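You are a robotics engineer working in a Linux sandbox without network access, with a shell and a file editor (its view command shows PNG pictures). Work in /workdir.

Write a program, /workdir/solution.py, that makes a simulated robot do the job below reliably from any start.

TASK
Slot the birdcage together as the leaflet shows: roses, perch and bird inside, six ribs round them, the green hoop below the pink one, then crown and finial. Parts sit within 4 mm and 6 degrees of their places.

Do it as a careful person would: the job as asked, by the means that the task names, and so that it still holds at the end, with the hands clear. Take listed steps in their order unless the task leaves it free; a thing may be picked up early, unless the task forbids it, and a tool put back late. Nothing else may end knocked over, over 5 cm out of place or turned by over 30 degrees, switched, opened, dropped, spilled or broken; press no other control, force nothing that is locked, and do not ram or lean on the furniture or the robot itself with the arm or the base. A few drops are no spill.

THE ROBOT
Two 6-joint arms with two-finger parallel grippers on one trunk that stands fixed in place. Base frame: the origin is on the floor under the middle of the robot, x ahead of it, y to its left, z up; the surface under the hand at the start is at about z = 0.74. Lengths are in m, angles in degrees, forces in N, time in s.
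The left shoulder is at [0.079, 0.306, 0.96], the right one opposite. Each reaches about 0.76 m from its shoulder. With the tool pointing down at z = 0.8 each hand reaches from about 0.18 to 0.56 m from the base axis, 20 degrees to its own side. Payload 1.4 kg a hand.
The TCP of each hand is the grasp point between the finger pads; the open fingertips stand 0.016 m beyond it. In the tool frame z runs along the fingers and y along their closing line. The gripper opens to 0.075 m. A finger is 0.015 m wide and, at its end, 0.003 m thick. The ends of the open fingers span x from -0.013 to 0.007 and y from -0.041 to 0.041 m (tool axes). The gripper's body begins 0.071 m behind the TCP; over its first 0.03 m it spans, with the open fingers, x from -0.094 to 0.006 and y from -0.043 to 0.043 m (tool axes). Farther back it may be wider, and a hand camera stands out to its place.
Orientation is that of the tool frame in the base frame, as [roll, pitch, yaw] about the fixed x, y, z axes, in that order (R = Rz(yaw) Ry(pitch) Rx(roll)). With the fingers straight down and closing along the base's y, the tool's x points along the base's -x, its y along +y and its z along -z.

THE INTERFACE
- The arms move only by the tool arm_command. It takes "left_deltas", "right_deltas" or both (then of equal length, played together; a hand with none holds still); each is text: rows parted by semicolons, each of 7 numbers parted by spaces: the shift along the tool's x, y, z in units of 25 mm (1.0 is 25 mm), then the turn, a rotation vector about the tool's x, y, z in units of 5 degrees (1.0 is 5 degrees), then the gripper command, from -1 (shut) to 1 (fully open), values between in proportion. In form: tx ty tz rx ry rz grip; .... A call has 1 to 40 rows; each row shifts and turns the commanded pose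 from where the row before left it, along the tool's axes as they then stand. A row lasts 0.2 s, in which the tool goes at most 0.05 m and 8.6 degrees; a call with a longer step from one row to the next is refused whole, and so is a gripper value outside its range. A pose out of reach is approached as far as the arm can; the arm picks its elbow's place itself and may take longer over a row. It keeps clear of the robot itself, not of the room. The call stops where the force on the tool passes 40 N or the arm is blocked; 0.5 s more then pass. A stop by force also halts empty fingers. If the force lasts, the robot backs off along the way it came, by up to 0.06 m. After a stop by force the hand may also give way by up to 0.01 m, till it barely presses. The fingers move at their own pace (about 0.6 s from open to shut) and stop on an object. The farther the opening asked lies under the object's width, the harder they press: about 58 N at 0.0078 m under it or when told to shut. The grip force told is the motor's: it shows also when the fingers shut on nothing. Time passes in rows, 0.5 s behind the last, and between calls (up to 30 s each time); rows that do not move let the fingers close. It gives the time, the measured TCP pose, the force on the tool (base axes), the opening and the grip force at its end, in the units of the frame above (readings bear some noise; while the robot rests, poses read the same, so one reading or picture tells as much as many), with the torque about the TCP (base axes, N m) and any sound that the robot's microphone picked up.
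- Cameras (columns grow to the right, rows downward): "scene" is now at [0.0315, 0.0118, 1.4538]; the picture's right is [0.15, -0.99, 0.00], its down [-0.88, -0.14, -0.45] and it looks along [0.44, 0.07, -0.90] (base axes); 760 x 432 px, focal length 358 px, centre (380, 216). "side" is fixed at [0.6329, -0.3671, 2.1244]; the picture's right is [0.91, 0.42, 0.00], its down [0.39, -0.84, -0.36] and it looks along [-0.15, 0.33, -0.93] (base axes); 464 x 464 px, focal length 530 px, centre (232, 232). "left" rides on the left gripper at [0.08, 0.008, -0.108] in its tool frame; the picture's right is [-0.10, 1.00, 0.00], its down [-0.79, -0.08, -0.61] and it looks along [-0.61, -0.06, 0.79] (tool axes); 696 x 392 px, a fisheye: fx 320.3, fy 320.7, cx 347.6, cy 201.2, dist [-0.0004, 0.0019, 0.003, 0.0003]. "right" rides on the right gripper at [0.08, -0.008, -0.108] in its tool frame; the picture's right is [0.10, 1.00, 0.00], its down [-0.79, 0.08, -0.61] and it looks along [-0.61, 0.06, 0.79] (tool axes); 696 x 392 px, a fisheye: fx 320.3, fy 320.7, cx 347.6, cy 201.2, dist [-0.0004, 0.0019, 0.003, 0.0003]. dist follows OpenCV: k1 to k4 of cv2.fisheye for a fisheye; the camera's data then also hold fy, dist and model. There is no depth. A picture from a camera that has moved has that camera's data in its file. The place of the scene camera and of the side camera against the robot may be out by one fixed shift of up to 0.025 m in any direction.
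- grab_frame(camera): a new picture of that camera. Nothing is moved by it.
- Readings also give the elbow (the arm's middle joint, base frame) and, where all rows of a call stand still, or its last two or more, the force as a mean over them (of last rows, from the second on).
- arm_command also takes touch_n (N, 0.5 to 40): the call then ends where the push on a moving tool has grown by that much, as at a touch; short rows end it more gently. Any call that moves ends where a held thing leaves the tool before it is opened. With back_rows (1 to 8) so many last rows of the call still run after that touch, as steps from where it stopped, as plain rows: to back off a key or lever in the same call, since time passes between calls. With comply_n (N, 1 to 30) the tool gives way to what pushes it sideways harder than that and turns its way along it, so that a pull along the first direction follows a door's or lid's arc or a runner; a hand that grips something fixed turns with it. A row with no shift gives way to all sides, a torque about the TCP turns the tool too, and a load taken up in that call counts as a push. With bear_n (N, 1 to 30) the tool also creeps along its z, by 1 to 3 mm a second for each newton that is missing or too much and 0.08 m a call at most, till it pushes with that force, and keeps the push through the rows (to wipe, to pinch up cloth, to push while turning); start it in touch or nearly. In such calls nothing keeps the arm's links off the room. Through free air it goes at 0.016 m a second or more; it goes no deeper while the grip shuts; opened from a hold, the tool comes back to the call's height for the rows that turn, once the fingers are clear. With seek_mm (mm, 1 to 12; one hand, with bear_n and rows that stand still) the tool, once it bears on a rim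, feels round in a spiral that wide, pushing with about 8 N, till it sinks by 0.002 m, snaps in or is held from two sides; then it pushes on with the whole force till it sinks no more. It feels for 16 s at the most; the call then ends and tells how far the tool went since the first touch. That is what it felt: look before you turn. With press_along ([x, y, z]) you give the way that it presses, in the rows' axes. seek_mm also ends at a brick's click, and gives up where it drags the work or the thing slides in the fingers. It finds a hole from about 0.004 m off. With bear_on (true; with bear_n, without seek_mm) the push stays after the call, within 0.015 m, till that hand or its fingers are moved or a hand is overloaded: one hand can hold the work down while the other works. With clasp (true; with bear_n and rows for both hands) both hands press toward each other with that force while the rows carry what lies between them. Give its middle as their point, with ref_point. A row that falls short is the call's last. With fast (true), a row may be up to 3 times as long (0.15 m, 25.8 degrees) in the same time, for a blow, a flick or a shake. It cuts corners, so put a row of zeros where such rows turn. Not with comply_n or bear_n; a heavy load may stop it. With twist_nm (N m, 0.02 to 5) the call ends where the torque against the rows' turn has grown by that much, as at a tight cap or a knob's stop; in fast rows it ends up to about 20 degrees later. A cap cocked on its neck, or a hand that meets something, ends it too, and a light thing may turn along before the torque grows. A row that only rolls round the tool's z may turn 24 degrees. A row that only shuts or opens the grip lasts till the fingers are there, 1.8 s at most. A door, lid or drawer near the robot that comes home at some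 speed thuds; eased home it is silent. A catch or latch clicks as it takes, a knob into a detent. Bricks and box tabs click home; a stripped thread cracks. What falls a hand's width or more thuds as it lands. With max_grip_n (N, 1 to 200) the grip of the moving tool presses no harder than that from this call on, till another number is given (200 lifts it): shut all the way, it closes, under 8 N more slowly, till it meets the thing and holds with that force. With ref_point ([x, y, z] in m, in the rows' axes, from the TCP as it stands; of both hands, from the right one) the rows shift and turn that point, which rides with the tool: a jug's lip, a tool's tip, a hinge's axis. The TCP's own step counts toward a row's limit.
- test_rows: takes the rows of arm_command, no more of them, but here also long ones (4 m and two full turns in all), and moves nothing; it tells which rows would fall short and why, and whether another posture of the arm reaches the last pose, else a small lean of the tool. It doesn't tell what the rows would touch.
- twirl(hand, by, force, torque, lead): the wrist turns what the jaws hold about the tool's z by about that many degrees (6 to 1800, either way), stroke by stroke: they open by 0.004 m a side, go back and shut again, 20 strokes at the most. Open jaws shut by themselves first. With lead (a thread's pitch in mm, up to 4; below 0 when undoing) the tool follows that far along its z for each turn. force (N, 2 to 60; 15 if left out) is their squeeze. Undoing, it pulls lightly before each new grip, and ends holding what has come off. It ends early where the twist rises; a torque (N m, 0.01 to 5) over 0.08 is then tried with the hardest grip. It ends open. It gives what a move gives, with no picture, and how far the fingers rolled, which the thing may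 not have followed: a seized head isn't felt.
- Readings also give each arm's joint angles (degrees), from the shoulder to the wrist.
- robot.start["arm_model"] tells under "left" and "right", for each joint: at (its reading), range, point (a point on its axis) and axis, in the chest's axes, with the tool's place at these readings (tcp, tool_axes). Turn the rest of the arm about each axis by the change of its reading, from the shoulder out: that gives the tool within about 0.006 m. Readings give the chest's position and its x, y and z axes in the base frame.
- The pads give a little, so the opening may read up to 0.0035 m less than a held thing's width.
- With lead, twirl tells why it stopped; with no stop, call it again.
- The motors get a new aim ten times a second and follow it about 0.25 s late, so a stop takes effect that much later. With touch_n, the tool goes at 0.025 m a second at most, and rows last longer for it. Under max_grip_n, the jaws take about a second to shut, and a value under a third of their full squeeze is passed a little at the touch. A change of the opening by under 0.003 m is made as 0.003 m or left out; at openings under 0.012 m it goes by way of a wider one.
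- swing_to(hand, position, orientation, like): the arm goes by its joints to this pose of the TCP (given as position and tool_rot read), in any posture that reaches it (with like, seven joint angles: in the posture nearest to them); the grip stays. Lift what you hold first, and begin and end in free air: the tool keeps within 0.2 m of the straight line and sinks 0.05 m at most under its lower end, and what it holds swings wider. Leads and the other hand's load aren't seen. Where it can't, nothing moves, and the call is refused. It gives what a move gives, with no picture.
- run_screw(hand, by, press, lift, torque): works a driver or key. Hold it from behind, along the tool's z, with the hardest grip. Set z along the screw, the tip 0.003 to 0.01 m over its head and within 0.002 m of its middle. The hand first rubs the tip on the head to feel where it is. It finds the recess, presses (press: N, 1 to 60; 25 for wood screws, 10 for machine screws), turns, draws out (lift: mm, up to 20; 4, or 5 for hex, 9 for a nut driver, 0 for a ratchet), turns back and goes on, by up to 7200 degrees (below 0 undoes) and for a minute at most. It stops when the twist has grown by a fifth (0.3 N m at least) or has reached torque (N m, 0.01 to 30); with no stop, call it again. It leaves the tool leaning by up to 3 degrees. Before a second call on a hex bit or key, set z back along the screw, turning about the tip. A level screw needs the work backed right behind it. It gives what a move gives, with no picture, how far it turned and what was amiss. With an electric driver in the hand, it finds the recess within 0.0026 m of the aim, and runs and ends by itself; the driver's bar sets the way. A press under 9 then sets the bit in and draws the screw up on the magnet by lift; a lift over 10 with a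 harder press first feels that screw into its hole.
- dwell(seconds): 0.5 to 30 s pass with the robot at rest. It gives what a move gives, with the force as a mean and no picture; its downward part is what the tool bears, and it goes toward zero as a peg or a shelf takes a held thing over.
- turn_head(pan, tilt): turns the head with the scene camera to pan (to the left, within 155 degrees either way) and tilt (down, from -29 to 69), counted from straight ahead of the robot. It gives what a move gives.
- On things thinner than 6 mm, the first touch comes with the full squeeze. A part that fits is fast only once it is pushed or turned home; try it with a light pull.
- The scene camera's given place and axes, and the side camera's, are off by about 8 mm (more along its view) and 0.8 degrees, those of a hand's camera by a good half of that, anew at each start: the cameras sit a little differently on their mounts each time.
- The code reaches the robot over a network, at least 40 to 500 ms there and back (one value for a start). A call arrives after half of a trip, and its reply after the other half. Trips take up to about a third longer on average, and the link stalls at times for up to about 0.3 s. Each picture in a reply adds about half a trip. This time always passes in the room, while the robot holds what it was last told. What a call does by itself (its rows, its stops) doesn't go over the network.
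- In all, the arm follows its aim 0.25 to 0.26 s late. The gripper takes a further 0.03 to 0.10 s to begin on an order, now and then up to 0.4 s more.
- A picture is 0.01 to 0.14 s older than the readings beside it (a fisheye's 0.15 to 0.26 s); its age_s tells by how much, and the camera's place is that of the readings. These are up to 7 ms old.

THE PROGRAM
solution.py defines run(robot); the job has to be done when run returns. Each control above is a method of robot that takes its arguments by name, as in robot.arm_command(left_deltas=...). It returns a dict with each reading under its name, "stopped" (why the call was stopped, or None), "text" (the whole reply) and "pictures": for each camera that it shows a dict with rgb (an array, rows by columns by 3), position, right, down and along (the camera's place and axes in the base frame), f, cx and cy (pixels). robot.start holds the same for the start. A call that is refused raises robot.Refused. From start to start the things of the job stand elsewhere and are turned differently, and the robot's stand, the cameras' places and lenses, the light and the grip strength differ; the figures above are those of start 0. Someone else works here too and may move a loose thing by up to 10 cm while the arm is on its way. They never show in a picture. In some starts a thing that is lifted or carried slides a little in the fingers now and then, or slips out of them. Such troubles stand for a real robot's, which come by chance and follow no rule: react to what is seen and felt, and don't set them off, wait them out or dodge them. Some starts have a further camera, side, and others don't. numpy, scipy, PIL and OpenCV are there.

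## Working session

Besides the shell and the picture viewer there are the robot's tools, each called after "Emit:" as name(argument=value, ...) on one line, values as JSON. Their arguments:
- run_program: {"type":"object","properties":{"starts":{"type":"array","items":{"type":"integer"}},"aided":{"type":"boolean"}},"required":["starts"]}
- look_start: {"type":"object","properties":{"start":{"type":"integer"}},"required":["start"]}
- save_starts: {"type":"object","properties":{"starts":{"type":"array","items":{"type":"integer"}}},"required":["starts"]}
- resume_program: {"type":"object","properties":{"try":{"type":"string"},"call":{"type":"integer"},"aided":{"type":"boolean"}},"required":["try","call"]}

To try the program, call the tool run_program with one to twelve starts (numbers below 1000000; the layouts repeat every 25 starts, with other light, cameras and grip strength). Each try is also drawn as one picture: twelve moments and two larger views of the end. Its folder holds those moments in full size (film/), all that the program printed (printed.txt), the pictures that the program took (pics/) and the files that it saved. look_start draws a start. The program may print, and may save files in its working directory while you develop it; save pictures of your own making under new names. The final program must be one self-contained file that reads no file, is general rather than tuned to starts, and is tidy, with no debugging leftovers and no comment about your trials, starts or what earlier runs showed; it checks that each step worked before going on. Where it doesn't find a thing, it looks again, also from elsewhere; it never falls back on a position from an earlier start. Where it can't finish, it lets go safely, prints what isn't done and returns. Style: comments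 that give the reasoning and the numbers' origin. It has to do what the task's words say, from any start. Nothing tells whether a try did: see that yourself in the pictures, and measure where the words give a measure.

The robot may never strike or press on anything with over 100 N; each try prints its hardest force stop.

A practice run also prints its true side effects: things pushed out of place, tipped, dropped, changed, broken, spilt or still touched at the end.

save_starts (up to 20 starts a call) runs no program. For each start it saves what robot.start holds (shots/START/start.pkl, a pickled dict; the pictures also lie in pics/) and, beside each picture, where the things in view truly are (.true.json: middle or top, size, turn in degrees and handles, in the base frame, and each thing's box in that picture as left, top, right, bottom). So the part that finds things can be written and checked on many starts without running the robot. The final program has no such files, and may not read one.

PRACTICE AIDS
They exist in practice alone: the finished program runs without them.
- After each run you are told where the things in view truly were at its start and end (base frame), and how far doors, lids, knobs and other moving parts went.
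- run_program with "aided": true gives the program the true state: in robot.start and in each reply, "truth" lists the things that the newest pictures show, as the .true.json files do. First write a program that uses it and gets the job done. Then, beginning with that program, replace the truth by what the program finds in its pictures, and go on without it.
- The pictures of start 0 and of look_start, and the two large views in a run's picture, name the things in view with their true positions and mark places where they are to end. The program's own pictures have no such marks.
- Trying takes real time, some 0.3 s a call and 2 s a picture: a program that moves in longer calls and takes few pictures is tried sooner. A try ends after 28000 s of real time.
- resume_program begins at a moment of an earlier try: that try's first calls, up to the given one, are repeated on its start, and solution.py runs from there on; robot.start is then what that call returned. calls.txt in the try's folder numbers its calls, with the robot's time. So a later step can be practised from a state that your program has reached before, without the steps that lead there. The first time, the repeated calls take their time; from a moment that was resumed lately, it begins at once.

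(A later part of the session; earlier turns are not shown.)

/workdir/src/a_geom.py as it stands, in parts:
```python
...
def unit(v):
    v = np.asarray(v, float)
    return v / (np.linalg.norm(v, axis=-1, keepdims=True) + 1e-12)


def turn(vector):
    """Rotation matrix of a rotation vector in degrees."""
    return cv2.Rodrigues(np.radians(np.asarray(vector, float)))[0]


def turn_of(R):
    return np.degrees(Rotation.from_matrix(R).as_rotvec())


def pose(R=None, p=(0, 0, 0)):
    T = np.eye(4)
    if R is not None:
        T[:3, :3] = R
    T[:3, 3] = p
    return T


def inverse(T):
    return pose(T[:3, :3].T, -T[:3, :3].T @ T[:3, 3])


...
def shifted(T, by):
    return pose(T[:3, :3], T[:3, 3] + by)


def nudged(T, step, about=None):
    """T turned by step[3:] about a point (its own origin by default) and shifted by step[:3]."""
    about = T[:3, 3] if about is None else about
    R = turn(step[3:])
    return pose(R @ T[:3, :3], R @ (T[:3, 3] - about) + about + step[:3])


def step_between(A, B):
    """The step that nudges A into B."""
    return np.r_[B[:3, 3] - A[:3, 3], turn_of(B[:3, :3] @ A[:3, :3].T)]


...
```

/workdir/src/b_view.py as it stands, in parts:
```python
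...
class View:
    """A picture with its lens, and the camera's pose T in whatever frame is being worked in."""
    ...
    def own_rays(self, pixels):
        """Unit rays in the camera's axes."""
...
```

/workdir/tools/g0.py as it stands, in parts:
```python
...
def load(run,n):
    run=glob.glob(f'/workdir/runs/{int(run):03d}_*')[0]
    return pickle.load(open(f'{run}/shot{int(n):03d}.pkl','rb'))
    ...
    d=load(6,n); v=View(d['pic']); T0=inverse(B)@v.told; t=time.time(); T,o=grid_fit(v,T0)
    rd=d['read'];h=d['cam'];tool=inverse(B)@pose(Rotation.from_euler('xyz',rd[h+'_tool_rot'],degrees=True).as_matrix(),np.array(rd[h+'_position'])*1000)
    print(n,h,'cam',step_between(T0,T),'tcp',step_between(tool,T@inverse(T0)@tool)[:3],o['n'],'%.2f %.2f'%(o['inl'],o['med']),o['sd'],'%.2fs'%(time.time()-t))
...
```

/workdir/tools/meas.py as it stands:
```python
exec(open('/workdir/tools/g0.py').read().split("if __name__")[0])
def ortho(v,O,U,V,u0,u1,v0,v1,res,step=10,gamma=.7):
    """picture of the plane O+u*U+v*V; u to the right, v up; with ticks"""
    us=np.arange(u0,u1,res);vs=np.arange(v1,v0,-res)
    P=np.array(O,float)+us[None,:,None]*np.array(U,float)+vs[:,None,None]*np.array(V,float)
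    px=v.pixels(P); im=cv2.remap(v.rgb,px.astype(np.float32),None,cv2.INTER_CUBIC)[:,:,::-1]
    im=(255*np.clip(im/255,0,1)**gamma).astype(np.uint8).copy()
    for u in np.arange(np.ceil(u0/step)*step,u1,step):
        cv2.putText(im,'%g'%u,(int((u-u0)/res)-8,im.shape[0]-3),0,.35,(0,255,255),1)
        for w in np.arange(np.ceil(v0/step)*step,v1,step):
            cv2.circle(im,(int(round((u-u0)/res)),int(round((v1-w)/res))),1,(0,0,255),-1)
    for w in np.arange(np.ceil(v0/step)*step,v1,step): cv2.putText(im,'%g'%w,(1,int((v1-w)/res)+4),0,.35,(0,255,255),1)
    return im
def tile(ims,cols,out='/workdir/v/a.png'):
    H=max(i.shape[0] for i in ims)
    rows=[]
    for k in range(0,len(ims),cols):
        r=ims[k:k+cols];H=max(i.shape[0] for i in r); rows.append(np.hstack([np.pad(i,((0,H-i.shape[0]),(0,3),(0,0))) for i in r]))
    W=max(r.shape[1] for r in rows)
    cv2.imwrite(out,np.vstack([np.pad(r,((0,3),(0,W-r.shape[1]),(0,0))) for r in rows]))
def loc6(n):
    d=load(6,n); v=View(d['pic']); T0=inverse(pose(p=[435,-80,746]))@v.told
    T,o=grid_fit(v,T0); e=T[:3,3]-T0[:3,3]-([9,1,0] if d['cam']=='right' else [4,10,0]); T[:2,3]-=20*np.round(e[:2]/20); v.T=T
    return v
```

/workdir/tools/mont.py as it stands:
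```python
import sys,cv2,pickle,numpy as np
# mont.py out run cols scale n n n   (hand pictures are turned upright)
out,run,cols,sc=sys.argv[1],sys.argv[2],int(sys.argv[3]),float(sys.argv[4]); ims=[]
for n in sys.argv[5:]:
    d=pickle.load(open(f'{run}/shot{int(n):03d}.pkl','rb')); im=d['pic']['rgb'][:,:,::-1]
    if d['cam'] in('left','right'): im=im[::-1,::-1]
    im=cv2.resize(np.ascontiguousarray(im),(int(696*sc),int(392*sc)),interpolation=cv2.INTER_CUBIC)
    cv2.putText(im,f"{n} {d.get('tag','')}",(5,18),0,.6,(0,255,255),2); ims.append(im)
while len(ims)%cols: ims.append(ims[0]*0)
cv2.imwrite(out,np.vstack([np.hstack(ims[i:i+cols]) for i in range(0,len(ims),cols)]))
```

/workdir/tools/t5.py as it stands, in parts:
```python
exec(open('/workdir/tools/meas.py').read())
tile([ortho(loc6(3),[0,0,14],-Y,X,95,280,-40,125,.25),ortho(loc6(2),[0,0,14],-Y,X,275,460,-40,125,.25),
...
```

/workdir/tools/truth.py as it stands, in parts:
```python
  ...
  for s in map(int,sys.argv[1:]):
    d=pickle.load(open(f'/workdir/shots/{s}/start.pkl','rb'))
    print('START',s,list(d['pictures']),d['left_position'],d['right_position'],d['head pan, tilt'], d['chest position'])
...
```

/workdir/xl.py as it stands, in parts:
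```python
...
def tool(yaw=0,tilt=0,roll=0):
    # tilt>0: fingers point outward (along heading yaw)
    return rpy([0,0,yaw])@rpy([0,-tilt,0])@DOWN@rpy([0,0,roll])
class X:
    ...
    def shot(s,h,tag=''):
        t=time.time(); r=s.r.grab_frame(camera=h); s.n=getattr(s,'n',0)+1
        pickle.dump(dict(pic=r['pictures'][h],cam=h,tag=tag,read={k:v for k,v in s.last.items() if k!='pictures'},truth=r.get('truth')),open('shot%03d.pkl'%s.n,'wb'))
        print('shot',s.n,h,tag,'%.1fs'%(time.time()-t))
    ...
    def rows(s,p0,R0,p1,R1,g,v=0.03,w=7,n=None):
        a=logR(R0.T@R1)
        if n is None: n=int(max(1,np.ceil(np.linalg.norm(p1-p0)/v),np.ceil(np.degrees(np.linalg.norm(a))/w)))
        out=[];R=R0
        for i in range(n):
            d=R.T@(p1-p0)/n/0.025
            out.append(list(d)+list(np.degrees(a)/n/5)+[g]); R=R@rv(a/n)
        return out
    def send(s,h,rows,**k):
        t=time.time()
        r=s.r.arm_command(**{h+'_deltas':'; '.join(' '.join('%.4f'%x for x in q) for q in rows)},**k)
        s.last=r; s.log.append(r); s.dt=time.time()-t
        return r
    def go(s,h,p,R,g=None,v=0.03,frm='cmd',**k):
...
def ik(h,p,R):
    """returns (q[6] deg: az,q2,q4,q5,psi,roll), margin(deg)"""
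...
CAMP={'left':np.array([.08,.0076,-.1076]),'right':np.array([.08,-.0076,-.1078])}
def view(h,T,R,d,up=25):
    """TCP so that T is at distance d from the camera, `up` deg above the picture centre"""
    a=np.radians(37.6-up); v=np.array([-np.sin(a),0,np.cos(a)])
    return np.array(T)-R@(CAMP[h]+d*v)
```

View /workdir/v/a.png

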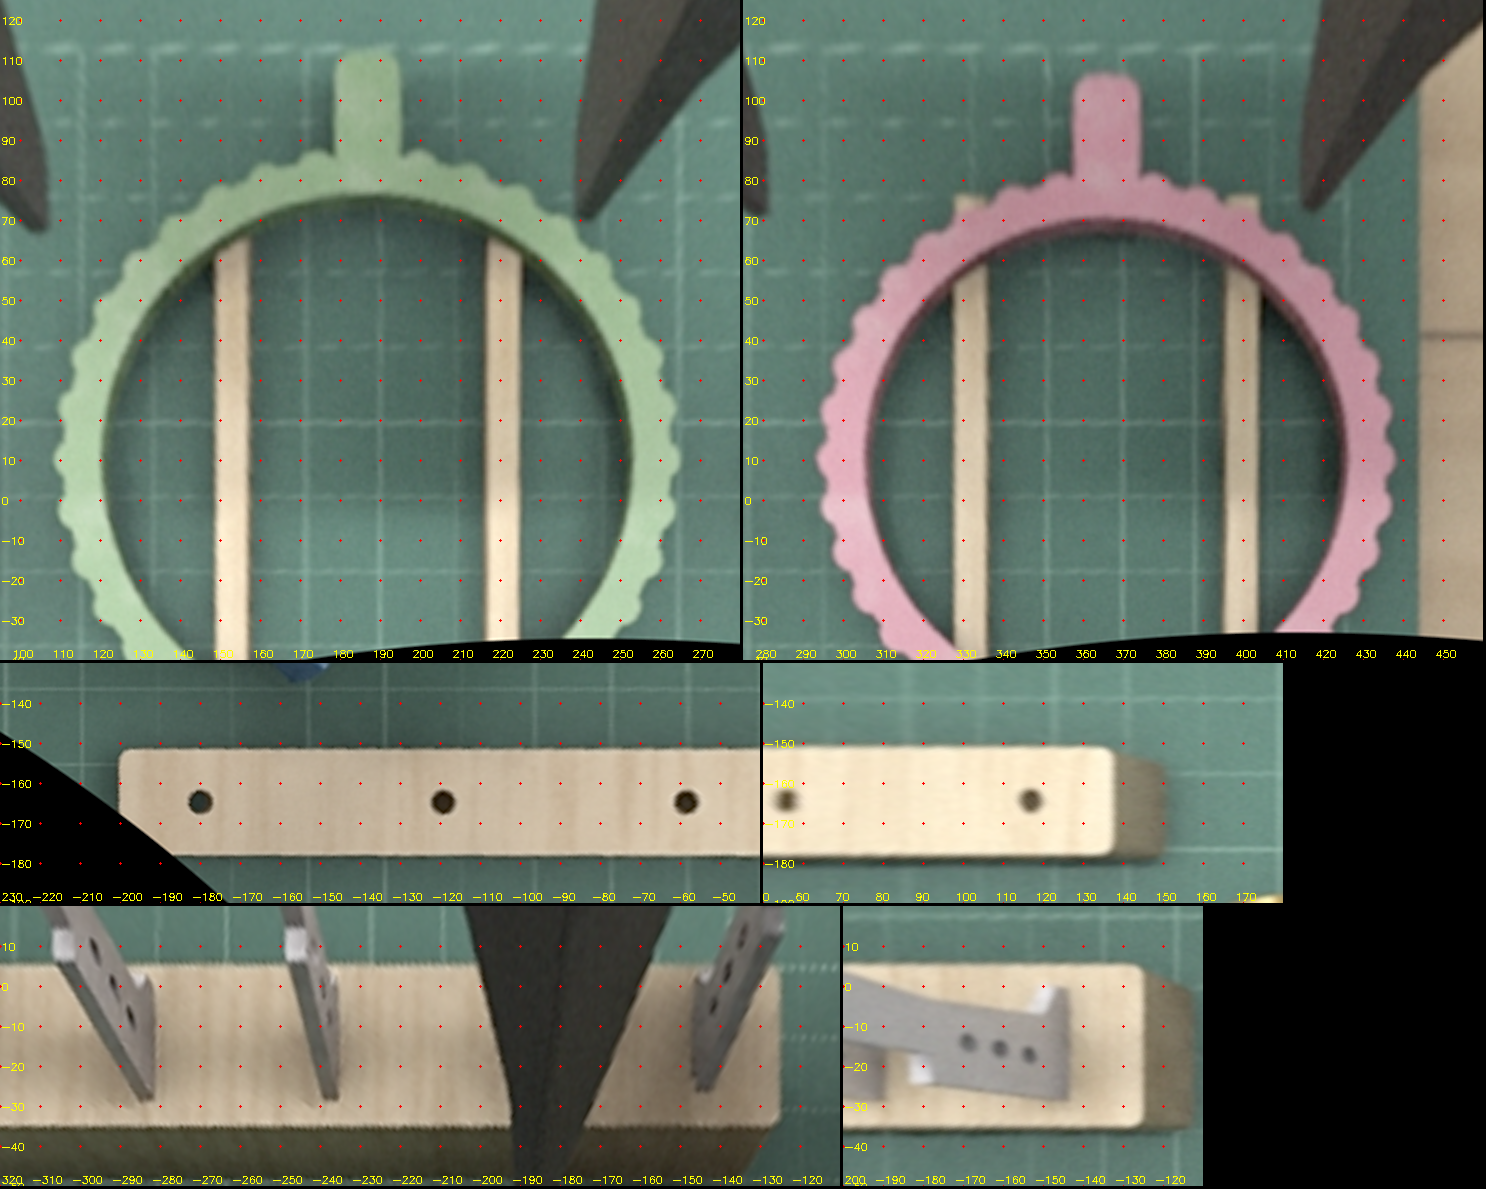

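```bash
cd /workdir
cat > src/c_board.py <<'E'


# ----------------------------------------------------------------------------------------------
# The craft board. Its frame is the one that all work is done in: origin on the mat under the middle
# of the cage floor, x away from the robot, z up. The sizes were measured against the mat's grid.
# ----------------------------------------------------------------------------------------------

MAT = (-215, 145, -450, 450)              # x from, x to, y from, y to
MAT_THICKNESS = 6
CELL = 20                                 # grid pitch; every fifth line is bold
BOLD_LINE = np.array([125.0, 430.0])      # x and y of one bold line each
FLOOR_RADIUS, FLOOR_TOP = 82, 25
RACK, RACK_TOP = (-35, 5, 125, 395), 20
STRIP, STRIP_TOP = (-179, -151, -140, 200), 12


def in_box(p, box, grow=0.0):
    return ((p[..., 0] > box[0] - grow) & (p[..., 0] < box[1] + grow)
            & (p[..., 1] > box[2] - grow) & (p[..., 1] < box[3] + grow))


def mat_mask(view):
    """The mat is the only teal thing: green well over red, blue between the two."""
    r, g, b = cv2.split(cv2.GaussianBlur(view.rgb, (0, 0), 1.2) + 4)
    return (g > 1.14 * r) & (g > 0.99 * b) & (b > 0.93 * r) & (g > 20)


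def sees_mat(eye, rays):
    """Which rays end on bare mat, given the fixtures that stand on it."""
    slope = rays[:, :2] / np.maximum(-rays[:, 2:], 1e-3)
    bare = in_box(eye[:2] + slope * (eye[2] + MAT_THICKNESS / 2), MAT, 1.0)
    for share in (0, 0.5, 1):
        bare &= np.hypot(*(eye[:2] + slope * (eye[2] - share * FLOOR_TOP)).T) > FLOOR_RADIUS
        bare &= ~in_box(eye[:2] + slope * (eye[2] - share * RACK_TOP), RACK)
        bare &= ~in_box(eye[:2] + slope * (eye[2] - share * STRIP_TOP), STRIP)
    return bare


def grid_points(view, mat):
    """Sub-pixel points on the grid's lines: pixel, the line's direction there, contrast."""
    light = cv2.GaussianBlur(np.log(view.rgb @ np.float32([0.4, 0.4, 0.2]) + 10), (0, 0), 1.0)
    gy, gx = np.gradient(light)
    (gxy, gxx), gyy = np.gradient(gx), np.gradient(gy, axis=0)
    ridge = np.hypot((gxx - gyy) / 2, gxy) - (gxx + gyy) / 2
    weight = np.maximum(ridge, 0)
    across = 0.5 * np.arctan2(cv2.GaussianBlur(-2 * gxy * weight, (0, 0), 1.5),
                              cv2.GaussianBlur((gyy - gxx) * weight, (0, 0), 1.5))
    nx, ny = np.cos(across), np.sin(across)
    off = (gx * nx + gy * ny) / np.maximum(ridge, 1e-6)
    keep = cv2.erode(mat.astype(np.uint8), np.ones((5, 5), np.uint8)) > 0
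    if keep.any():
        keep &= ridge > max(2.5 * np.median(np.abs(ridge[keep])), 0.004)
    keep &= (np.abs(off * nx) < 0.55) & (np.abs(off * ny) < 0.55)
    y, x = np.nonzero(keep)
    normal = np.c_[nx[keep], ny[keep]]
    return np.c_[x, y] + off[keep, None] * normal, normal[:, ::-1] * [1, -1], ridge[keep]


def fit_grid(view, guess, points, trust):
    """The camera's pose against the grid, up to whole cells, starting near guess.

    trust is the guess's spread (mm, degrees). Returns the pose, its covariance, the share of the points
    that fit, and for each axis the evidence for the five places that the bold lines could have."""
    pixels, along, contrast = points
    rays = view.own_rays(pixels)
    planes = unit(np.cross(rays, view.own_rays(pixels + along)))
    R = guess[:3, :3]
    keep = rays @ R[2] < -0.2
    # Each line's plane through the camera holds the board's x or y axis; that alone gives the rotation.
    for spread in (8, 6, 4, 3, 3):
        normals = planes @ R.T
        axis = (np.abs(normals[:, 1]) > np.abs(normals[:, 0])).astype(int)  # the coordinate that it fixes
        runs = np.eye(3)[1 - axis]
        skew, J = np.degrees(np.sum(normals * runs, 1)), np.cross(normals, runs)
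        w, pull = keep / (1 + (skew / spread) ** 2) ** 2, 300 / trust[1] ** 2
        R = turn(-np.linalg.solve((J.T * w) @ J + pull * np.eye(3),
                                  (J.T * w) @ skew + pull * turn_of(R @ guess[:3, :3].T))) @ R
    keep &= np.abs(skew) < 10
    rays, axis, contrast = rays[keep], axis[keep], contrast[keep]
    if min(np.sum(axis == 0), np.sum(axis == 1)) < 40:
        return None
    # Height and phase come from the best-filled patch; from there the fit grows outward.
    each, D, height = np.arange(len(rays)), rays @ R.T, guess[2, 3]
    flat = D[:, :2] / -D[:, 2:]
    patches = np.exp(-np.sum((flat - flat[::len(flat) // 60 + 1, None]) ** 2, -1) * (height / 45) ** 2) * D[:, 2] ** 2
    patch = patches[np.minimum(patches @ (axis == 0), patches @ (axis == 1)).argmax()]
    heights = height + np.linspace(-1, 1, 41) * min(2.5 * trust[0], 0.15 * height + 5)
    waves = patch * np.exp(2j * np.pi / CELL * heights[:, None] * flat[each, axis])
    waves = np.array([waves[:, axis == a].sum(1) for a in (0, 1)])
    best = np.abs(waves).sum(0).argmax()
    xy = BOLD_LINE - np.angle(waves[:, best]) * CELL / 2 / np.pi
    T = seed = pose(R, [*(xy + CELL * np.round((guess[:2, 3] - xy) / CELL)), heights[best]])
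    prior, H, gate = np.diag(np.repeat([12.0, 2.0], 3) ** -2), None, patch / patch.max()
    for spread in (4, 3, 3, 2, 2, 2, 1.5, 1.5, 1, 1, 0.7, 0.7, 0.7):
        D = rays @ T[:3, :3].T
        reach = T[2, 3] / np.maximum(-D[:, 2], 0.05)
        P = D * reach[:, None]
        place = (P + T[:3, 3])[each, axis] - BOLD_LINE[axis]
        line = np.round(place / CELL)
        N = np.eye(3)[axis]
        N[:, 2] = D[each, axis] / np.maximum(-D[:, 2], 0.05)
        scale = view.f[0] / reach / np.linalg.norm(N, axis=1)             # px per mm across the line
        J = np.c_[N, np.radians(np.cross(P, N))]
        if H is not None:
            gate = np.sum(J @ np.linalg.inv(H) * J, 1) * spread ** 2 < 1.5
        J, miss, wide = J * scale[:, None], (place - CELL * line) * scale, scale * CELL > 7
        w = gate * wide / (1 + (miss / spread) ** 2) ** 2
        H = (J.T * w) @ J + prior * 16 * spread ** 2
        T = nudged(T, -np.linalg.solve(H, (J.T * w) @ miss + prior * 16 * spread ** 2 @ step_between(seed, T)))
    fits = wide & (np.abs(miss) < 0.8)
    if min(np.sum(fits & (axis == 0)), np.sum(fits & (axis == 1))) < 30:
        return None
    bold = np.zeros((2, 5))
    for a in (0, 1):
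        on = fits & (axis == a)
        level = np.log(contrast[on] / scale[on] ** 0.5)
        for k in range(5):
            those = line[on] % 5 == k
            if 0 < those.sum() < len(those):
                bold[a, k] = (level[those].mean() - level[~those].mean()) * those.sum() / (those.sum() + 40)
    return T, np.linalg.inv(H), fits.sum() / wide.sum(), bold


def locate_camera(view, guess, trust):
    """The camera's true pose in the board's frame and its covariance, or None where the mat doesn't tell."""
    mat = mat_mask(view)
    points = grid_points(view, mat)
    if len(points[0]) < 150:
        return None
    best = None
    for lean in ((0, 0), (1.5, 0), (-1.5, 0), (0, 1.5), (0, -1.5)):
        fit = fit_grid(view, nudged(guess, np.r_[0, 0, 0, lean, 0]), points, trust if best is None else (trust[0], 0.3))
        if fit is not None and (best is None or fit[2] > best[2]):
            best = fit
        if best is not None and best[2] > 0.8:
            break
    if best is None or best[2] < 0.62:
        return None
    T, covariance, _, bold = best
    # Which cell it is: mat colour must not show where a fixture or the table should, and the bold lines must fit.
    v, u = np.mgrid[2:view.height:5, 2:view.width:5].reshape(2, -1)
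    rays = view.own_rays(np.c_[u, v]) @ T[:3, :3].T
    use = (rays[:, 2] < -0.12) & (view.rgb[v, u].max(1) > 45)
    rays, teal = rays[use], mat[v, u][use]
    span = int(np.clip(np.ceil(2.5 * trust[0] / CELL), 1, 3))
    costs = {}
    for i, j in itertools.product(range(-span, span + 1), repeat=2):
        eye = T[:3, 3] + [CELL * i, CELL * j, 0]
        bare = sees_mat(eye, rays)
        costs[i, j] = (np.sum(teal & ~bare) + 0.25 * np.sum(bare & ~teal) - 100 * (bold[0, -i % 5] + bold[1, -j % 5])
                       + 4 * np.sum(((eye - guess[:3, 3])[:2] / trust[0]) ** 2))
    first, second = sorted(costs, key=costs.get)[:2]
    if costs[second] - costs[first] < 15:
        return None
    return shifted(T, [CELL * first[0], CELL * first[1], 0]), covariance
E
cat > tools/env.py <<'E'
import sys,glob,pickle,time,json,os
for _f in sorted(glob.glob('/workdir/src/*.py')): exec(compile(open(_f).read(),_f,'exec'))
np.set_printoptions(precision=2,suppress=True,linewidth=200)
def rundir(run): return glob.glob(f'/workdir/runs/{int(run):03d}_*')[0]
def load(run,n): return pickle.load(open(f'{rundir(run)}/shot{int(n):03d}.pkl','rb'))
def start(s): return pickle.load(open(f'/workdir/shots/{s}/start.pkl','rb'))
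def truth(s):
    out={}
    for f in sorted(glob.glob(f'/workdir/shots/{s%25}/pics/*.true.json')):
        for t in json.load(open(f))['things']: out[(t['name'],tuple(t['centre']))]=t
    return list(out.values())
def true_board(s):
    t=[t for t in truth(s) if t['name']=='green hoop'][0]; c=np.array(t['centre'])*1000
    return pose(p=[c[0]-10,c[1]+187,746])
def read_pose(rd,h): return pose(Rotation.from_euler('xyz',rd[h+'_tool_rot'],degrees=True).as_matrix(),np.array(rd[h+'_position'])*1000)
_s=open('/workdir/tools/meas.py').read(); exec(_s[_s.index('def ortho'):_s.index('def loc6')])
def loc(run,n):
    d=load(run,n); v=View(d['pic']); B=true_board(int(rundir(run).split('start')[1])); g=inverse(B)@v.told
    r=locate_camera(v,g,(12,3)); v.T=r[0] if r else g; v.ok=r is not None; v.read=d['read']; v.tool=inverse(B)@read_pose(d['read'],d['cam']) if d['cam'] in('left','right') else None; v.guess=g; v.hand=d['cam']
    return v
E
cat > tools/t6.py <<'E'
exec(open('/workdir/tools/env.py').read())
for n in range(2,22):
    t=time.time();v=loc(6,n); print(n,v.hand,v.ok,step_between(v.guess,v.T),'%.2f'%(time.time()-t))
E_=[]
for s in range(25):
    d=start(s); o=''
    for h in('left','right'):
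        v=View(d['pictures'][h]); g=inverse(true_board(s))@v.told; r=locate_camera(v,g,(12,3))
        o+=' %s %-45s'%(h,str(step_between(g,r[0]).round(1)) if r else None)
    print(s,o)
E
python3 tools/t6.py
```

```text
2 right True [11.15  0.57 -2.5   0.88  0.52  1.24] 0.15
3 right True [11.15 -0.46 -1.76  0.11  0.71  1.32] 0.18
4 right True [12.36 -1.99 -2.9  -0.64  0.56  1.35] 0.20
5 right True [12.56  0.83 -1.36 -0.94  0.64  1.12] 0.20
6 right True [ 8.04  6.58  0.83 -0.89  0.4   1.33] 0.16
7 right True [ 7.52  5.08  1.31 -1.23  0.07  1.03] 0.20
8 right True [ 6.6   4.64  2.12 -1.09 -0.09  0.89] 0.14
9 right False [0. 0. 0. 0. 0. 0.] 0.10
10 right True [10.62  0.66  1.41 -1.12  0.76  1.38] 0.14
11 right True [11.16 -1.09 -0.11 -1.26  0.62  1.39] 0.11
12 right True [10.64 -0.33  0.69 -1.42  0.58  1.38] 0.17
13 right True [11.   -1.81  1.49 -1.18  0.9   1.  ] 0.13
14 right True [12.03 -0.45 -1.88 -0.54  0.89  1.41] 0.11
15 right True [ 8.22 -2.34 -1.7  -1.12  0.64  1.41] 0.11
16 right True [11.52  1.09 -2.52  0.88  0.4   1.26] 0.17
17 right True [ 8.44 -3.07  0.52  0.19  0.71  1.17] 0.16
18 right True [12.23 -0.27 -4.33  0.35  0.07  1.04] 0.48
19 left True [ 0.36 11.55  8.78 -1.64 -0.3  -1.79] 0.22
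20 left True [ 7.69 11.65 -0.2  -0.7  -0.89 -2.39] 0.17
21 left True [ 7.62 11.33  0.4  -0.83 -0.45 -2.23] 0.14
0  left [-9.8 -1.   1.1 -2.  -1.8  2.1]               right [-8.4 -6.7 -2.3 -1.7 -1.7  3.2]              
1  left [ 4.4  0.3  6.7 -1.   3.2 -1.5]               right [-2.3  6.6 -1.6  0.2 -1.2 -1. ]              
2  left [3.3 1.9 9.7 2.6 1.3 1.7]                     right [-5.3 -3.8  2.7 -1.6 -2.   3.4]              
3  left [-2.3 10.8 -0.1 -1.2 -2.4 -1.6]               right [ 2.4  0.3  3.  -2.3 -0.2  3.3]              
4  left [-7.2 -1.7  0.3 -0.6 -1.4 -0.3]               right [-5.4 -2.4 -0.8  0.6 -0.2  0.6]              
5  left [12.4 -2.1 -6.3  1.4  0.3 -3.8]               right [-2.   7.6 -5.3 -0.1 -1.  -4.3]              
6  left [  8.8 -10.7   9.4  -2.4   4.4   2.1]         right [ 7.  -8.8  7.4 -0.7  3.5  2.3]              
7  left [-1.2  5.6  2.9 -3.1  0.4 -3.4]               right [ 1.6  2.3 -3.2 -0.6  0.8  0.7]              
8  left [-9.   1.3 -0.3 -0.2 -1.8 -0.3]               right [ 2.8  2.5 -3.5 -2.9  1.2  2.2]              
9  left [-5.8 12.1  1.3 -1.4 -1.7 -1.7]               right [11.4 -0.3 -2.1  0.   0.5  1.1]              
10  left None                                          right [-2.8  1.  -4.8 -0.4 -1.1  0.8]              
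11  left [ 0.5  6.6 -2.6  1.3  0.7 -0.8]               right [-0.2 -7.6 -3.6  0.9  0.2 -1.1]              
12  left [ 3.4 -0.2  6.   4.6  2.1  0.5]               right [ 3.5  8.2  8.4 -1.3  0.7 -3.5]              
13  left [ 3.4 -5.8  1.1  0.6  1.  -1.9]               right [-9.3 -2.8  3.4 -0.   0.5  0.3]              
14  left [ 4.8  7.6 -0.3  3.9  0.8 -3.1]               right [-4.1 13.1 -4.  -1.8 -2.  -3.3]              
15  left [-7.4  7.3  3.1  0.1 -2.2 -1.9]               right [ 8.1  1.4 -1.7 -1.8  2.5 -0.1]              
16  left [-3.7  1.2 -4.  -0.3 -1.8  1. ]               right [-4.9  0.   1.   1.1 -0.6  0.2]              
17  left [  7.7  -1.3 -12.9  -2.7  -2.8   3.2]         right [ 1.3  8.9 -4.3  0.7 -1.7 -3.2]              
18  left [ 0.1 -1.   0.4 -1.3 -2.5  1.3]               right [ 0.7 -5.5  3.7 -2.8  0.4  0.8]              
19  left [ 3.3 -7.4  1.9 -1.7  2.7 -1.3]               right [-3.7  7.1 -5.4  0.6 -1.4 -1. ]              
20  left [10.9  2.9 -2.   1.2  1.2 -0. ]               right [ 2.9 -5.3 10.2  0.2  2.2  1. ]              
21  left [ -5.6   6.9 -13.2  -0.7  -4.    0. ]         right [ 7.6 -2.1  2.2 -2.8  1.6 -2.8]              
22  left [ 0.9  3.1 -4.   1.3  0.  -0.4]               right [-6.5  3.7  4.3 -2.1  0.9  1.5]              
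23  left [-1.5  3.6  4.   3.4  0.6 -3.5]               right [10.1  1.4  1.1 -2.5  3.1 -2.4]              
24  left [-3.5  7.6 -1.4  1.3 -1.9 -2.6]               right [ 0.8  2.   4.5 -0.4  1.5 -3. ]              
```

```bash
cd /workdir; cat > plan2.py <<'E'
from xl import *
FIN=[.391,-.338,.766];BIRD=[.37,-.09,.771];CR=[.325,.032,.756];PE=[.355,.206,.755];RO=[.306,-.158,.757]
def V(h,T,yt,d,up):
    R=tool(*yt); return (h,view(h,T,R,d,up),R,h)
def G(h,p,yt,cam=None): return (h,np.array(p),tool(*yt),cam)
P=[G('left',[.30,.30,.97],(0,0)),G('right',[.36,-.27,.9],(0,20)),
V('right',FIN,(-10,45),.18,20),V('right',FIN,(-10,15),.16,15),
G('right',[.33,-.2,.86],(20,30)),V('right',RO,(35,35),.17,15),V('right',BIRD,(20,40),.18,15),V('right',BIRD,(20,0),.17,25),V('right',BIRD,(70,40),.18,15),
G('right',[.40,-.05,.86],(60,40)),V('right',CR,(70,42),.19,15),
G('right',[.49,.02,.87],(70,55),'right'),G('right',[.50,.03,.91],(75,60),'right'),G('right',[.575,.04,.89],(85,55),'right'),G('right',[.47,.05,.88],(50,55),'right'),
G('right',[.30,-.08,.85],(80,45)),
G('left',[.33,.21,.9],(0,0)),V('left',PE,(-30,0),.16,25),G('left',[.31,.12,.83],(0,0),'left'),
G('right',[.30,-.04,.87],(85,52),'right'),G('right',[.32,-.05,.95],(90,50),'right'),G('left',[.31,.12,.83],(-90,0),'right'),G('right',[.30,-.06,.87],(85,52),'right'),
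G('right',[.33,-.2,.9],(40,30)),G('left',[.33,.2,.92],(0,0))]
if __name__=='__main__':
    np.set_printoptions(precision=3,suppress=True,linewidth=200)
    for h,p,R,c in P: print(h,p,p+R@CAMP[h],round(ik(h,p,R)[1]))
E
python3 plan2.py
cat > solution.py <<'E'
import sys,os,time
sys.path.insert(0,'/workdir')
from xl import *
from plan2 import P
def run(robot):
    x=X(robot); print(time.time())
    for i,(h,p,R,c) in enumerate(P):
        p0,R0=x.pose(h)
        r=x.send(h,x.rows(p0,R0,p,R,1,0.04,8)+[[0]*6+[1]]*2)
        q,Q=x.pose(h); print(i,h,((q-p)*1000).round(1),r['stopped'],r[h+'_wrist_force'],r['text'].split('clock')[0])
        if c: x.shot(c,str(i))
        if i==21: x.shot('left','21'); x.shot('scene','21')
    x.go('right',[.53,-.05,.85],tool(25,20),frm='meas')
    for g in(1,0,-0.6,-1):
        x.send('right',[[0]*6+[g]]*2); x.shot('right','g%g'%g); print(x.last['right_grip_width'])
    x.go('right',[.33,-.2,.9],tool(25,20),frm='meas')
    x.go('left',[.35,.08,.92],tool(-30,10),frm='meas')
    x.go('left',[.53,-.03,.86],tool(-35,35),frm='meas')
    for g in(1,0,-0.6,-1):
        x.send('left',[[0]*6+[g]]*2); x.shot('left','g%g'%g); print(x.last['left_grip_width'])
    print(time.time())
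E
```

```text
left [0.3  0.3  0.97] [0.22  0.308 1.078] 15
right [ 0.36 -0.27  0.9 ] [ 0.248 -0.278  0.974] 51
right [ 0.366 -0.326  0.829] [ 0.234 -0.31   0.849] 18
right [ 0.4   -0.332  0.809] [ 0.295 -0.321  0.893] 57
right [ 0.33 -0.2   0.86] [ 0.217 -0.249  0.913] 33
right [ 0.288 -0.161  0.806] [ 0.188 -0.24   0.848] 17
right [ 0.34  -0.093  0.823] [ 0.22  -0.145  0.854] 33
right [ 0.408 -0.068  0.829] [ 0.335 -0.103  0.937] 27
right [ 0.353 -0.115  0.823] [ 0.315 -0.24   0.854] 39
right [ 0.4  -0.05  0.86] [ 0.341 -0.167  0.891] 56
right [ 0.304 -0.003  0.811] [ 0.266 -0.129  0.837] 40
right [0.49 0.02 0.87] [ 0.451 -0.109  0.866] 55
right [0.5  0.03 0.91] [ 0.473 -0.101  0.895] 48
right [0.575 0.04  0.89 ] [ 0.571 -0.094  0.886] 21
right [0.47 0.05 0.88] [ 0.39  -0.058  0.876] 70
right [ 0.3  -0.08  0.85] [ 0.284 -0.212  0.87 ] 33
left [0.33 0.21 0.9 ] [0.25  0.218 1.008] 29
left [0.39  0.177 0.804] [0.325 0.223 0.911] 42
left [0.31 0.12 0.83] [0.23  0.128 0.938] 43
right [ 0.3  -0.04  0.87] [ 0.296 -0.174  0.873] 36
right [ 0.32 -0.05  0.95] [ 0.328 -0.184  0.958] 47
left [0.31 0.12 0.83] [0.318 0.2   0.938] 44
right [ 0.3  -0.06  0.87] [ 0.296 -0.194  0.873] 34
right [ 0.33 -0.2   0.9 ] [ 0.241 -0.285  0.953] 41
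left [0.33 0.2  0.92] [0.25  0.208 1.028] 25
```

Emit:
run_program(starts=[4,29])

```text
start 4: the program ran to its end; ended at 77 s after 64 calls; force stops 0; side effects: none; picture: runs/007_start4/film.png
truly, at the start (base frame, m): small pink rose middle [0.311, 0.209, 0.756], turned -24.0 degrees; small pink rose middle [0.427, 0.138, 0.762], turned 95.0 degrees; small pink rose middle [0.306, -0.158, 0.756], turned 118.0 degrees; gilt perch middle [0.355, 0.206, 0.755], turned -32.0 degrees; blue wooden bird middle [0.37, -0.09, 0.771], turned -70.0 degrees; white cage rib middle [0.537, 0.345, 0.839], turned 180.0 degrees; white cage rib middle [0.537, 0.299, 0.839], turned 180.0 degrees; white cage rib middle [0.537, 0.253, 0.839], turned 180.0 degrees; white cage rib middle [0.537, 0.207, 0.839], turned 180.0 degrees; white cage rib middle [0.537, 0.161, 0.839], turned 180.0 degrees; white cage rib middle [0.537, 0.115, 0.839], turned 180.0 degrees; green hoop middle [0.545, -0.217, 0.757], turned -90.0 degrees; pink hoop middle [0.545, -0.396, 0.757], turned -90.0 degrees; gilt crown middle [0.325, 0.032, 0.756], turned 51.0 degrees; white finial middle [0.391, -0.338, 0.766], turned 177.0 degrees; teal craft board middle [0.5, -0.03, 0.753], turned -90.0 degrees
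truly, at the end (base frame, m): small pink rose middle [0.311, 0.209, 0.756], turned -24.0 degrees; small pink rose middle [0.427, 0.138, 0.762], turned 95.0 degrees; small pink rose middle [0.306, -0.158, 0.756], turned 118.0 degrees; gilt perch middle [0.355, 0.206, 0.755], turned -32.0 degrees; blue wooden bird middle [0.37, -0.09, 0.771], turned -70.0 degrees; white cage rib middle [0.537, 0.345, 0.839], turned 180.0 degrees; white cage rib middle [0.537, 0.299, 0.839], turned 180.0 degrees; white cage rib middle [0.537, 0.253, 0.839], turned 180.0 degrees; white cage rib middle [0.537, 0.207, 0.839], turned 180.0 degrees; white cage rib middle [0.537, 0.161, 0.839], turned 180.0 degrees; white cage rib middle [0.537, 0.115, 0.839], turned 180.0 degrees; green hoop middle [0.545, -0.217, 0.757], turned -90.0 degrees; pink hoop middle [0.545, -0.396, 0.757], turned -90.0 degrees; gilt crown middle [0.325, 0.032, 0.756], turned 51.0 degrees; white finial middle [0.391, -0.338, 0.766], turned 177.0 degrees; birdcage floor middle [0.535, -0.03, 0.758], turned -90.0 degrees
1798450019.6424713
0 left [0.4 1.3 0.1] None [2.3, -0.9, 0.8] 
1 right [ 1.   0.1 -0.2] None [0.4, -0.7, -0.2] 
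2 right [0.9 0.4 1. ] None [-0.1, -0.4, 1.4] 
shot 1 right 2 3.0s
3 right [-0.7 -0.9 -0.5] None [-1.0, 1.5, 0.9] 
shot 2 right 3 2.3s
4 right [-1.1 -0.2  0.3] None [1.0, 0.7, 1.2] 
5 right [ 3.3 -2.3  2.3] None [0.9, -0.6, 1.7] 
shot 3 right 5 2.7s
6 right [-1.4 -0.8  0.5] None [-0.5, -0.2, 1.0] 
shot 4 right 6 2.1s
7 right [1.1 0.4 0.4] None [-1.8, -1.2, -0.4] 
shot 5 right 7 2.3s
8 right [-1.5  0.3 -1. ] None [1.3, 0.2, -0.7] 
shot 6 right 8 2.5s
9 right [-0.1  0.4  0.6] None [-2.0, -1.2, 0.9] 
10 right [-0.5  0.5  0.6] None [0.2, 0.6, 0.5] 
shot 7 right 10 2.3s
11 right [ 2.  -1.4  0.1] None [0.2, 0.3, 0.6] 
shot 8 right 11 2.6s
12 right [-0.3  0.7 -1.4] None [-0.3, 0.3, -1.6] 
shot 9 right 12 2.1s
13 right [ 0.4 -1.2  1.2] None [-3.1, -0.4, -0.6] 
shot 10 right 13 2.1s
14 right [-1.6  0.7 -1.1] None [1.7, 1.4, -0.8] 
shot 11 right 14 2.5s
15 right [1.1 1.5 1.8] None [0.5, -0.1, -0.4] 
16 left [-0.9 -0.6  0.8] None [0.4, -0.3, 0.9] 
17 left [ 0.8 -0.4  0.7] None [-1.1, 1.5, 0.7] 
shot 12 left 17 2.7s
18 left [ 0.8  0.9 -0.5] None [0.6, -0.2, -1.0] 
shot 13 left 18 2.3s
19 right [-0.8 -1.2 -0.1] None [-0.4, -0.7, 0.0] 
shot 14 right 19 2.2s
20 right [0.7 0.4 0.1] None [-0.9, -0.3, -0.5] 
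shot 15 right 20 2.5s
21 left [ 0.2 -0.5 -0.6] None [0.9, -2.0, -0.9] 
shot 16 right 21 2.3s
shot 17 left 21 3.1s
shot 18 scene 21 2.1s
22 right [ 0.3 -0.9  1.4] None [-0.8, -0.2, 0.3] 
shot 19 right 22 2.2s
23 right [-0.1  1.3 -1.9] None [-0.9, -0.5, -0.6] 
24 left [-0.1 -0.5 -0.4] None [0.4, -0.2, -1.1] 
right go [ 0.53 -0.05  0.85] err mm [ 1.6 -2.1  0.9] deg [-0.2  0.  -0.2] F [-4.3, -2.3, -1.1] None [] 4.7s 58.1
shot 20 right g1 2.0s
0.0749
shot 21 right g0 2.3s
0.0378
shot 22 right g-0.6 1.9s
0.0148
shot 23 right g-1 2.1s
0.0
right go [ 0.33 -0.2   0.9 ] err mm [ 0.2  0.3 -0.2] deg [-0.3 -0.  -0.3] F [1.0, 0.2, 0.6] None [] 4.5s 67.0
left go [0.35 0.08 0.92] err mm [-1.5  0.3  0.1] deg [-0.1  0.2  0.2] F [-2.4, 1.4, -0.4] None [] 3.5s 68.6
left go [ 0.53 -0.03  0.86] err mm [0.6 0.6 1.9] deg [ 0.1  0.2 -0.1] F [-3.7, 2.3, 0.9] None [] 4.7s 70.9
shot 24 left g1 2.4s
0.0749
shot 25 left g0 2.1s
0.0378
shot 26 left g-0.6 2.0s
0.0148
shot 27 left g-1 2.3s
0.0
1798450223.3733778

start 29: the program ran to its end; ended at 87 s after 64 calls; force stops 0; side effects: none; picture: runs/007_start29/film.png
truly, at the start (base frame, m): small pink rose middle [0.311, 0.209, 0.756], turned -24.0 degrees; small pink rose middle [0.427, 0.138, 0.762], turned 95.0 degrees; small pink rose middle [0.306, -0.158, 0.756], turned 118.0 degrees; gilt perch middle [0.355, 0.206, 0.755], turned -32.0 degrees; blue wooden bird middle [0.37, -0.09, 0.771], turned -70.0 degrees; white cage rib middle [0.536, 0.345, 0.839], turned -180.0 degrees; white cage rib middle [0.536, 0.299, 0.839], turned -180.0 degrees; white cage rib middle [0.536, 0.253, 0.839], turned -180.0 degrees; white cage rib middle [0.536, 0.207, 0.839], turned -180.0 degrees; white cage rib middle [0.536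, 0.161, 0.839], turned -180.0 degrees; white cage rib middle [0.536, 0.115, 0.839], turned -180.0 degrees; green hoop middle [0.545, -0.217, 0.757], turned -90.0 degrees; pink hoop middle [0.545, -0.396, 0.757], turned -90.0 degrees; gilt crown middle [0.325, 0.032, 0.756], turned 51.0 degrees; white finial middle [0.391, -0.338, 0.766], turned 177.0 degrees; teal craft board middle [0.5, -0.03, 0.753], turned -90.0 degrees
truly, at the end (base frame, m): small pink rose middle [0.311, 0.209, 0.756], turned -24.0 degrees; small pink rose middle [0.427, 0.138, 0.762], turned 95.0 degrees; small pink rose middle [0.306, -0.158, 0.756], turned 118.0 degrees; gilt perch middle [0.355, 0.206, 0.755], turned -32.0 degrees; blue wooden bird middle [0.37, -0.09, 0.771], turned -70.0 degrees; white cage rib middle [0.536, 0.345, 0.839], turned -180.0 degrees; white cage rib middle [0.536, 0.299, 0.839], turned -180.0 degrees; white cage rib middle [0.536, 0.253, 0.839], turned -180.0 degrees; white cage rib middle [0.536, 0.207, 0.839], turned -180.0 degrees; white cage rib middle [0.536, 0.161, 0.839], turned -180.0 degrees; white cage rib middle [0.536, 0.115, 0.839], turned -180.0 degrees; green hoop middle [0.545, -0.217, 0.757], turned -90.0 degrees; pink hoop middle [0.545, -0.396, 0.757], turned -90.0 degrees; gilt crown middle [0.325, 0.032, 0.756], turned 51.0 degrees; white finial middle [0.391, -0.338, 0.766], turned 177.0 degrees; birdcage floor middle [0.535, -0.03, 0.758], turned -90.0 degrees
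1798450019.6449473
0 left [-1.   1.1  0.2] None [0.7, -0.5, 0.2] 
1 right [ 0.6 -0.6  0.3] None [-0.4, 0.4, 0.1] 
2 right [0.1 1.5 0.2] None [-0.1, -0.4, 1.1] 
shot 1 right 2 3.1s
3 right [-1.1 -0.2  0.3] None [-1.2, 0.1, 0.5] 
shot 2 right 3 2.6s
4 right [ 0.2 -0.9 -0.6] None [1.6, 0.3, -0.4] 
5 right [ 4.2 -3.5  5.4] None [0.1, -0.3, 0.6] 
shot 3 right 5 2.6s
6 right [-1.2  0.7 -1.1] None [-0.3, -1.0, 0.3] 
shot 4 right 6 2.6s
7 right [ 0.9 -0.5  0.3] None [-0.1, 1.0, -0.3] 
shot 5 right 7 2.7s
8 right [ 0.6 -0.5 -0.9] None [1.2, 0.4, -0.8] 
shot 6 right 8 2.3s
9 right [-1.1  0.3  1.3] None [-0.7, -0.6, 0.8] 
10 right [-0.8 -0.3 -0. ] None [0.2, 0.8, 0.7] 
shot 7 right 10 2.6s
11 right [ 1.2 -2.   1.1] None [-1.6, -0.6, -0.2] 
shot 8 right 11 2.3s
12 right [-0.1  1.7 -0.4] None [-1.8, -1.2, -0.6] 
shot 9 right 12 2.8s
13 right [ 0.3 -0.1 -0.4] None [-4.3, -1.4, -0.5] 
shot 10 right 13 2.4s
14 right [-1.5  0.7 -0.8] None [0.5, 0.8, -0.9] 
shot 11 right 14 2.5s
15 right [ 0.9  1.  -0.5] None [-0.6, -0.1, -0.9] 
16 left [ 0.9 -0.7  1. ] None [-1.5, 0.6, 0.6] 
17 left [ 0.6 -0.4  0.7] None [-0.2, -0.1, 1.3] 
shot 12 left 17 2.9s
18 left [-0.1  0.  -2.2] None [0.8, -0.2, -0.6] 
shot 13 left 18 2.5s
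19 right [-0.5 -0.3  0.8] None [-1.0, 0.0, 1.1] 
shot 14 right 19 2.5s
20 right [-0.5 -0.6 -0.4] None [-1.3, -0.6, -0.4] 
shot 15 right 20 3.3s
21 left [0.  0.1 0.6] None [1.2, -1.0, -0.5] 
shot 16 right 21 2.4s
shot 17 left 21 2.9s
shot 18 scene 21 2.1s
22 right [0.2 2.  1.1] None [0.6, -0.8, 0.2] 
shot 19 right 22 2.4s
23 right [-0.5 -0.3 -1. ] None [0.1, 0.5, -0.5] 
24 left [ 0.5 -0.6 -0.7] None [0.1, -1.1, -0.3] 
right go [ 0.53 -0.05  0.85] err mm [ 1.  -2.  -1.6] deg [ 0.   0.2 -0.2] F [-3.2, -2.9, -0.4] None [] 5.4s 65.2
shot 20 right g1 2.3s
0.075
shot 21 right g0 2.2s
0.0381
shot 22 right g-0.6 2.7s
0.015
shot 23 right g-1 2.4s
0.0
right go [ 0.33 -0.2   0.9 ] err mm [-0.4  1.3  0.3] deg [-0.2  0.  -0.5] F [1.8, 0.9, 0.5] None [] 5.2s 75.3
left go [0.35 0.08 0.92] err mm [-1.1  0.   0.3] deg [-0.   0.1  0.3] F [-3.0, 2.6, -1.1] None [] 4.2s 77.1
left go [ 0.53 -0.03  0.86] err mm [1.1 1.1 1.4] deg [0.2 0.1 0.4] F [-4.0, 2.0, -0.4] None [] 4.4s 79.6
shot 24 left g1 2.8s
0.075
shot 25 left g0 2.5s
0.0381
shot 26 left g-0.6 2.2s
0.015
shot 27 left g-1 2.9s
0.0
1798450239.3895304
```

```bash
cd /workdir; ls runs; for r in runs/*start4 runs/*start29; do head -1 $r/printed.txt; tail -1 $r/printed.txt; done
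```

```text
002_start1
004_start1
005_start9
006_start9
007_start29
007_start4
1798450019.6424713
1798450223.3733778
1798450019.6449473
1798450239.3895304
```

```bash
cd /workdir
sed -i "s#def rundir(run): return glob.glob(f'/workdir/runs/{int(run):03d}_\*')\[0\]#def rundir(run):\n    a=str(run).split('s'); return sorted(glob.glob(f'/workdir/runs/{int(a[0]):03d}_start'+(a[1] if len(a)>1 else '*')))[0]#" tools/env.py
python3 tools/mont.py v/a.png runs/007_start4 2 1.1 14 15 16 19 20 23
```

```text
(no output)
```

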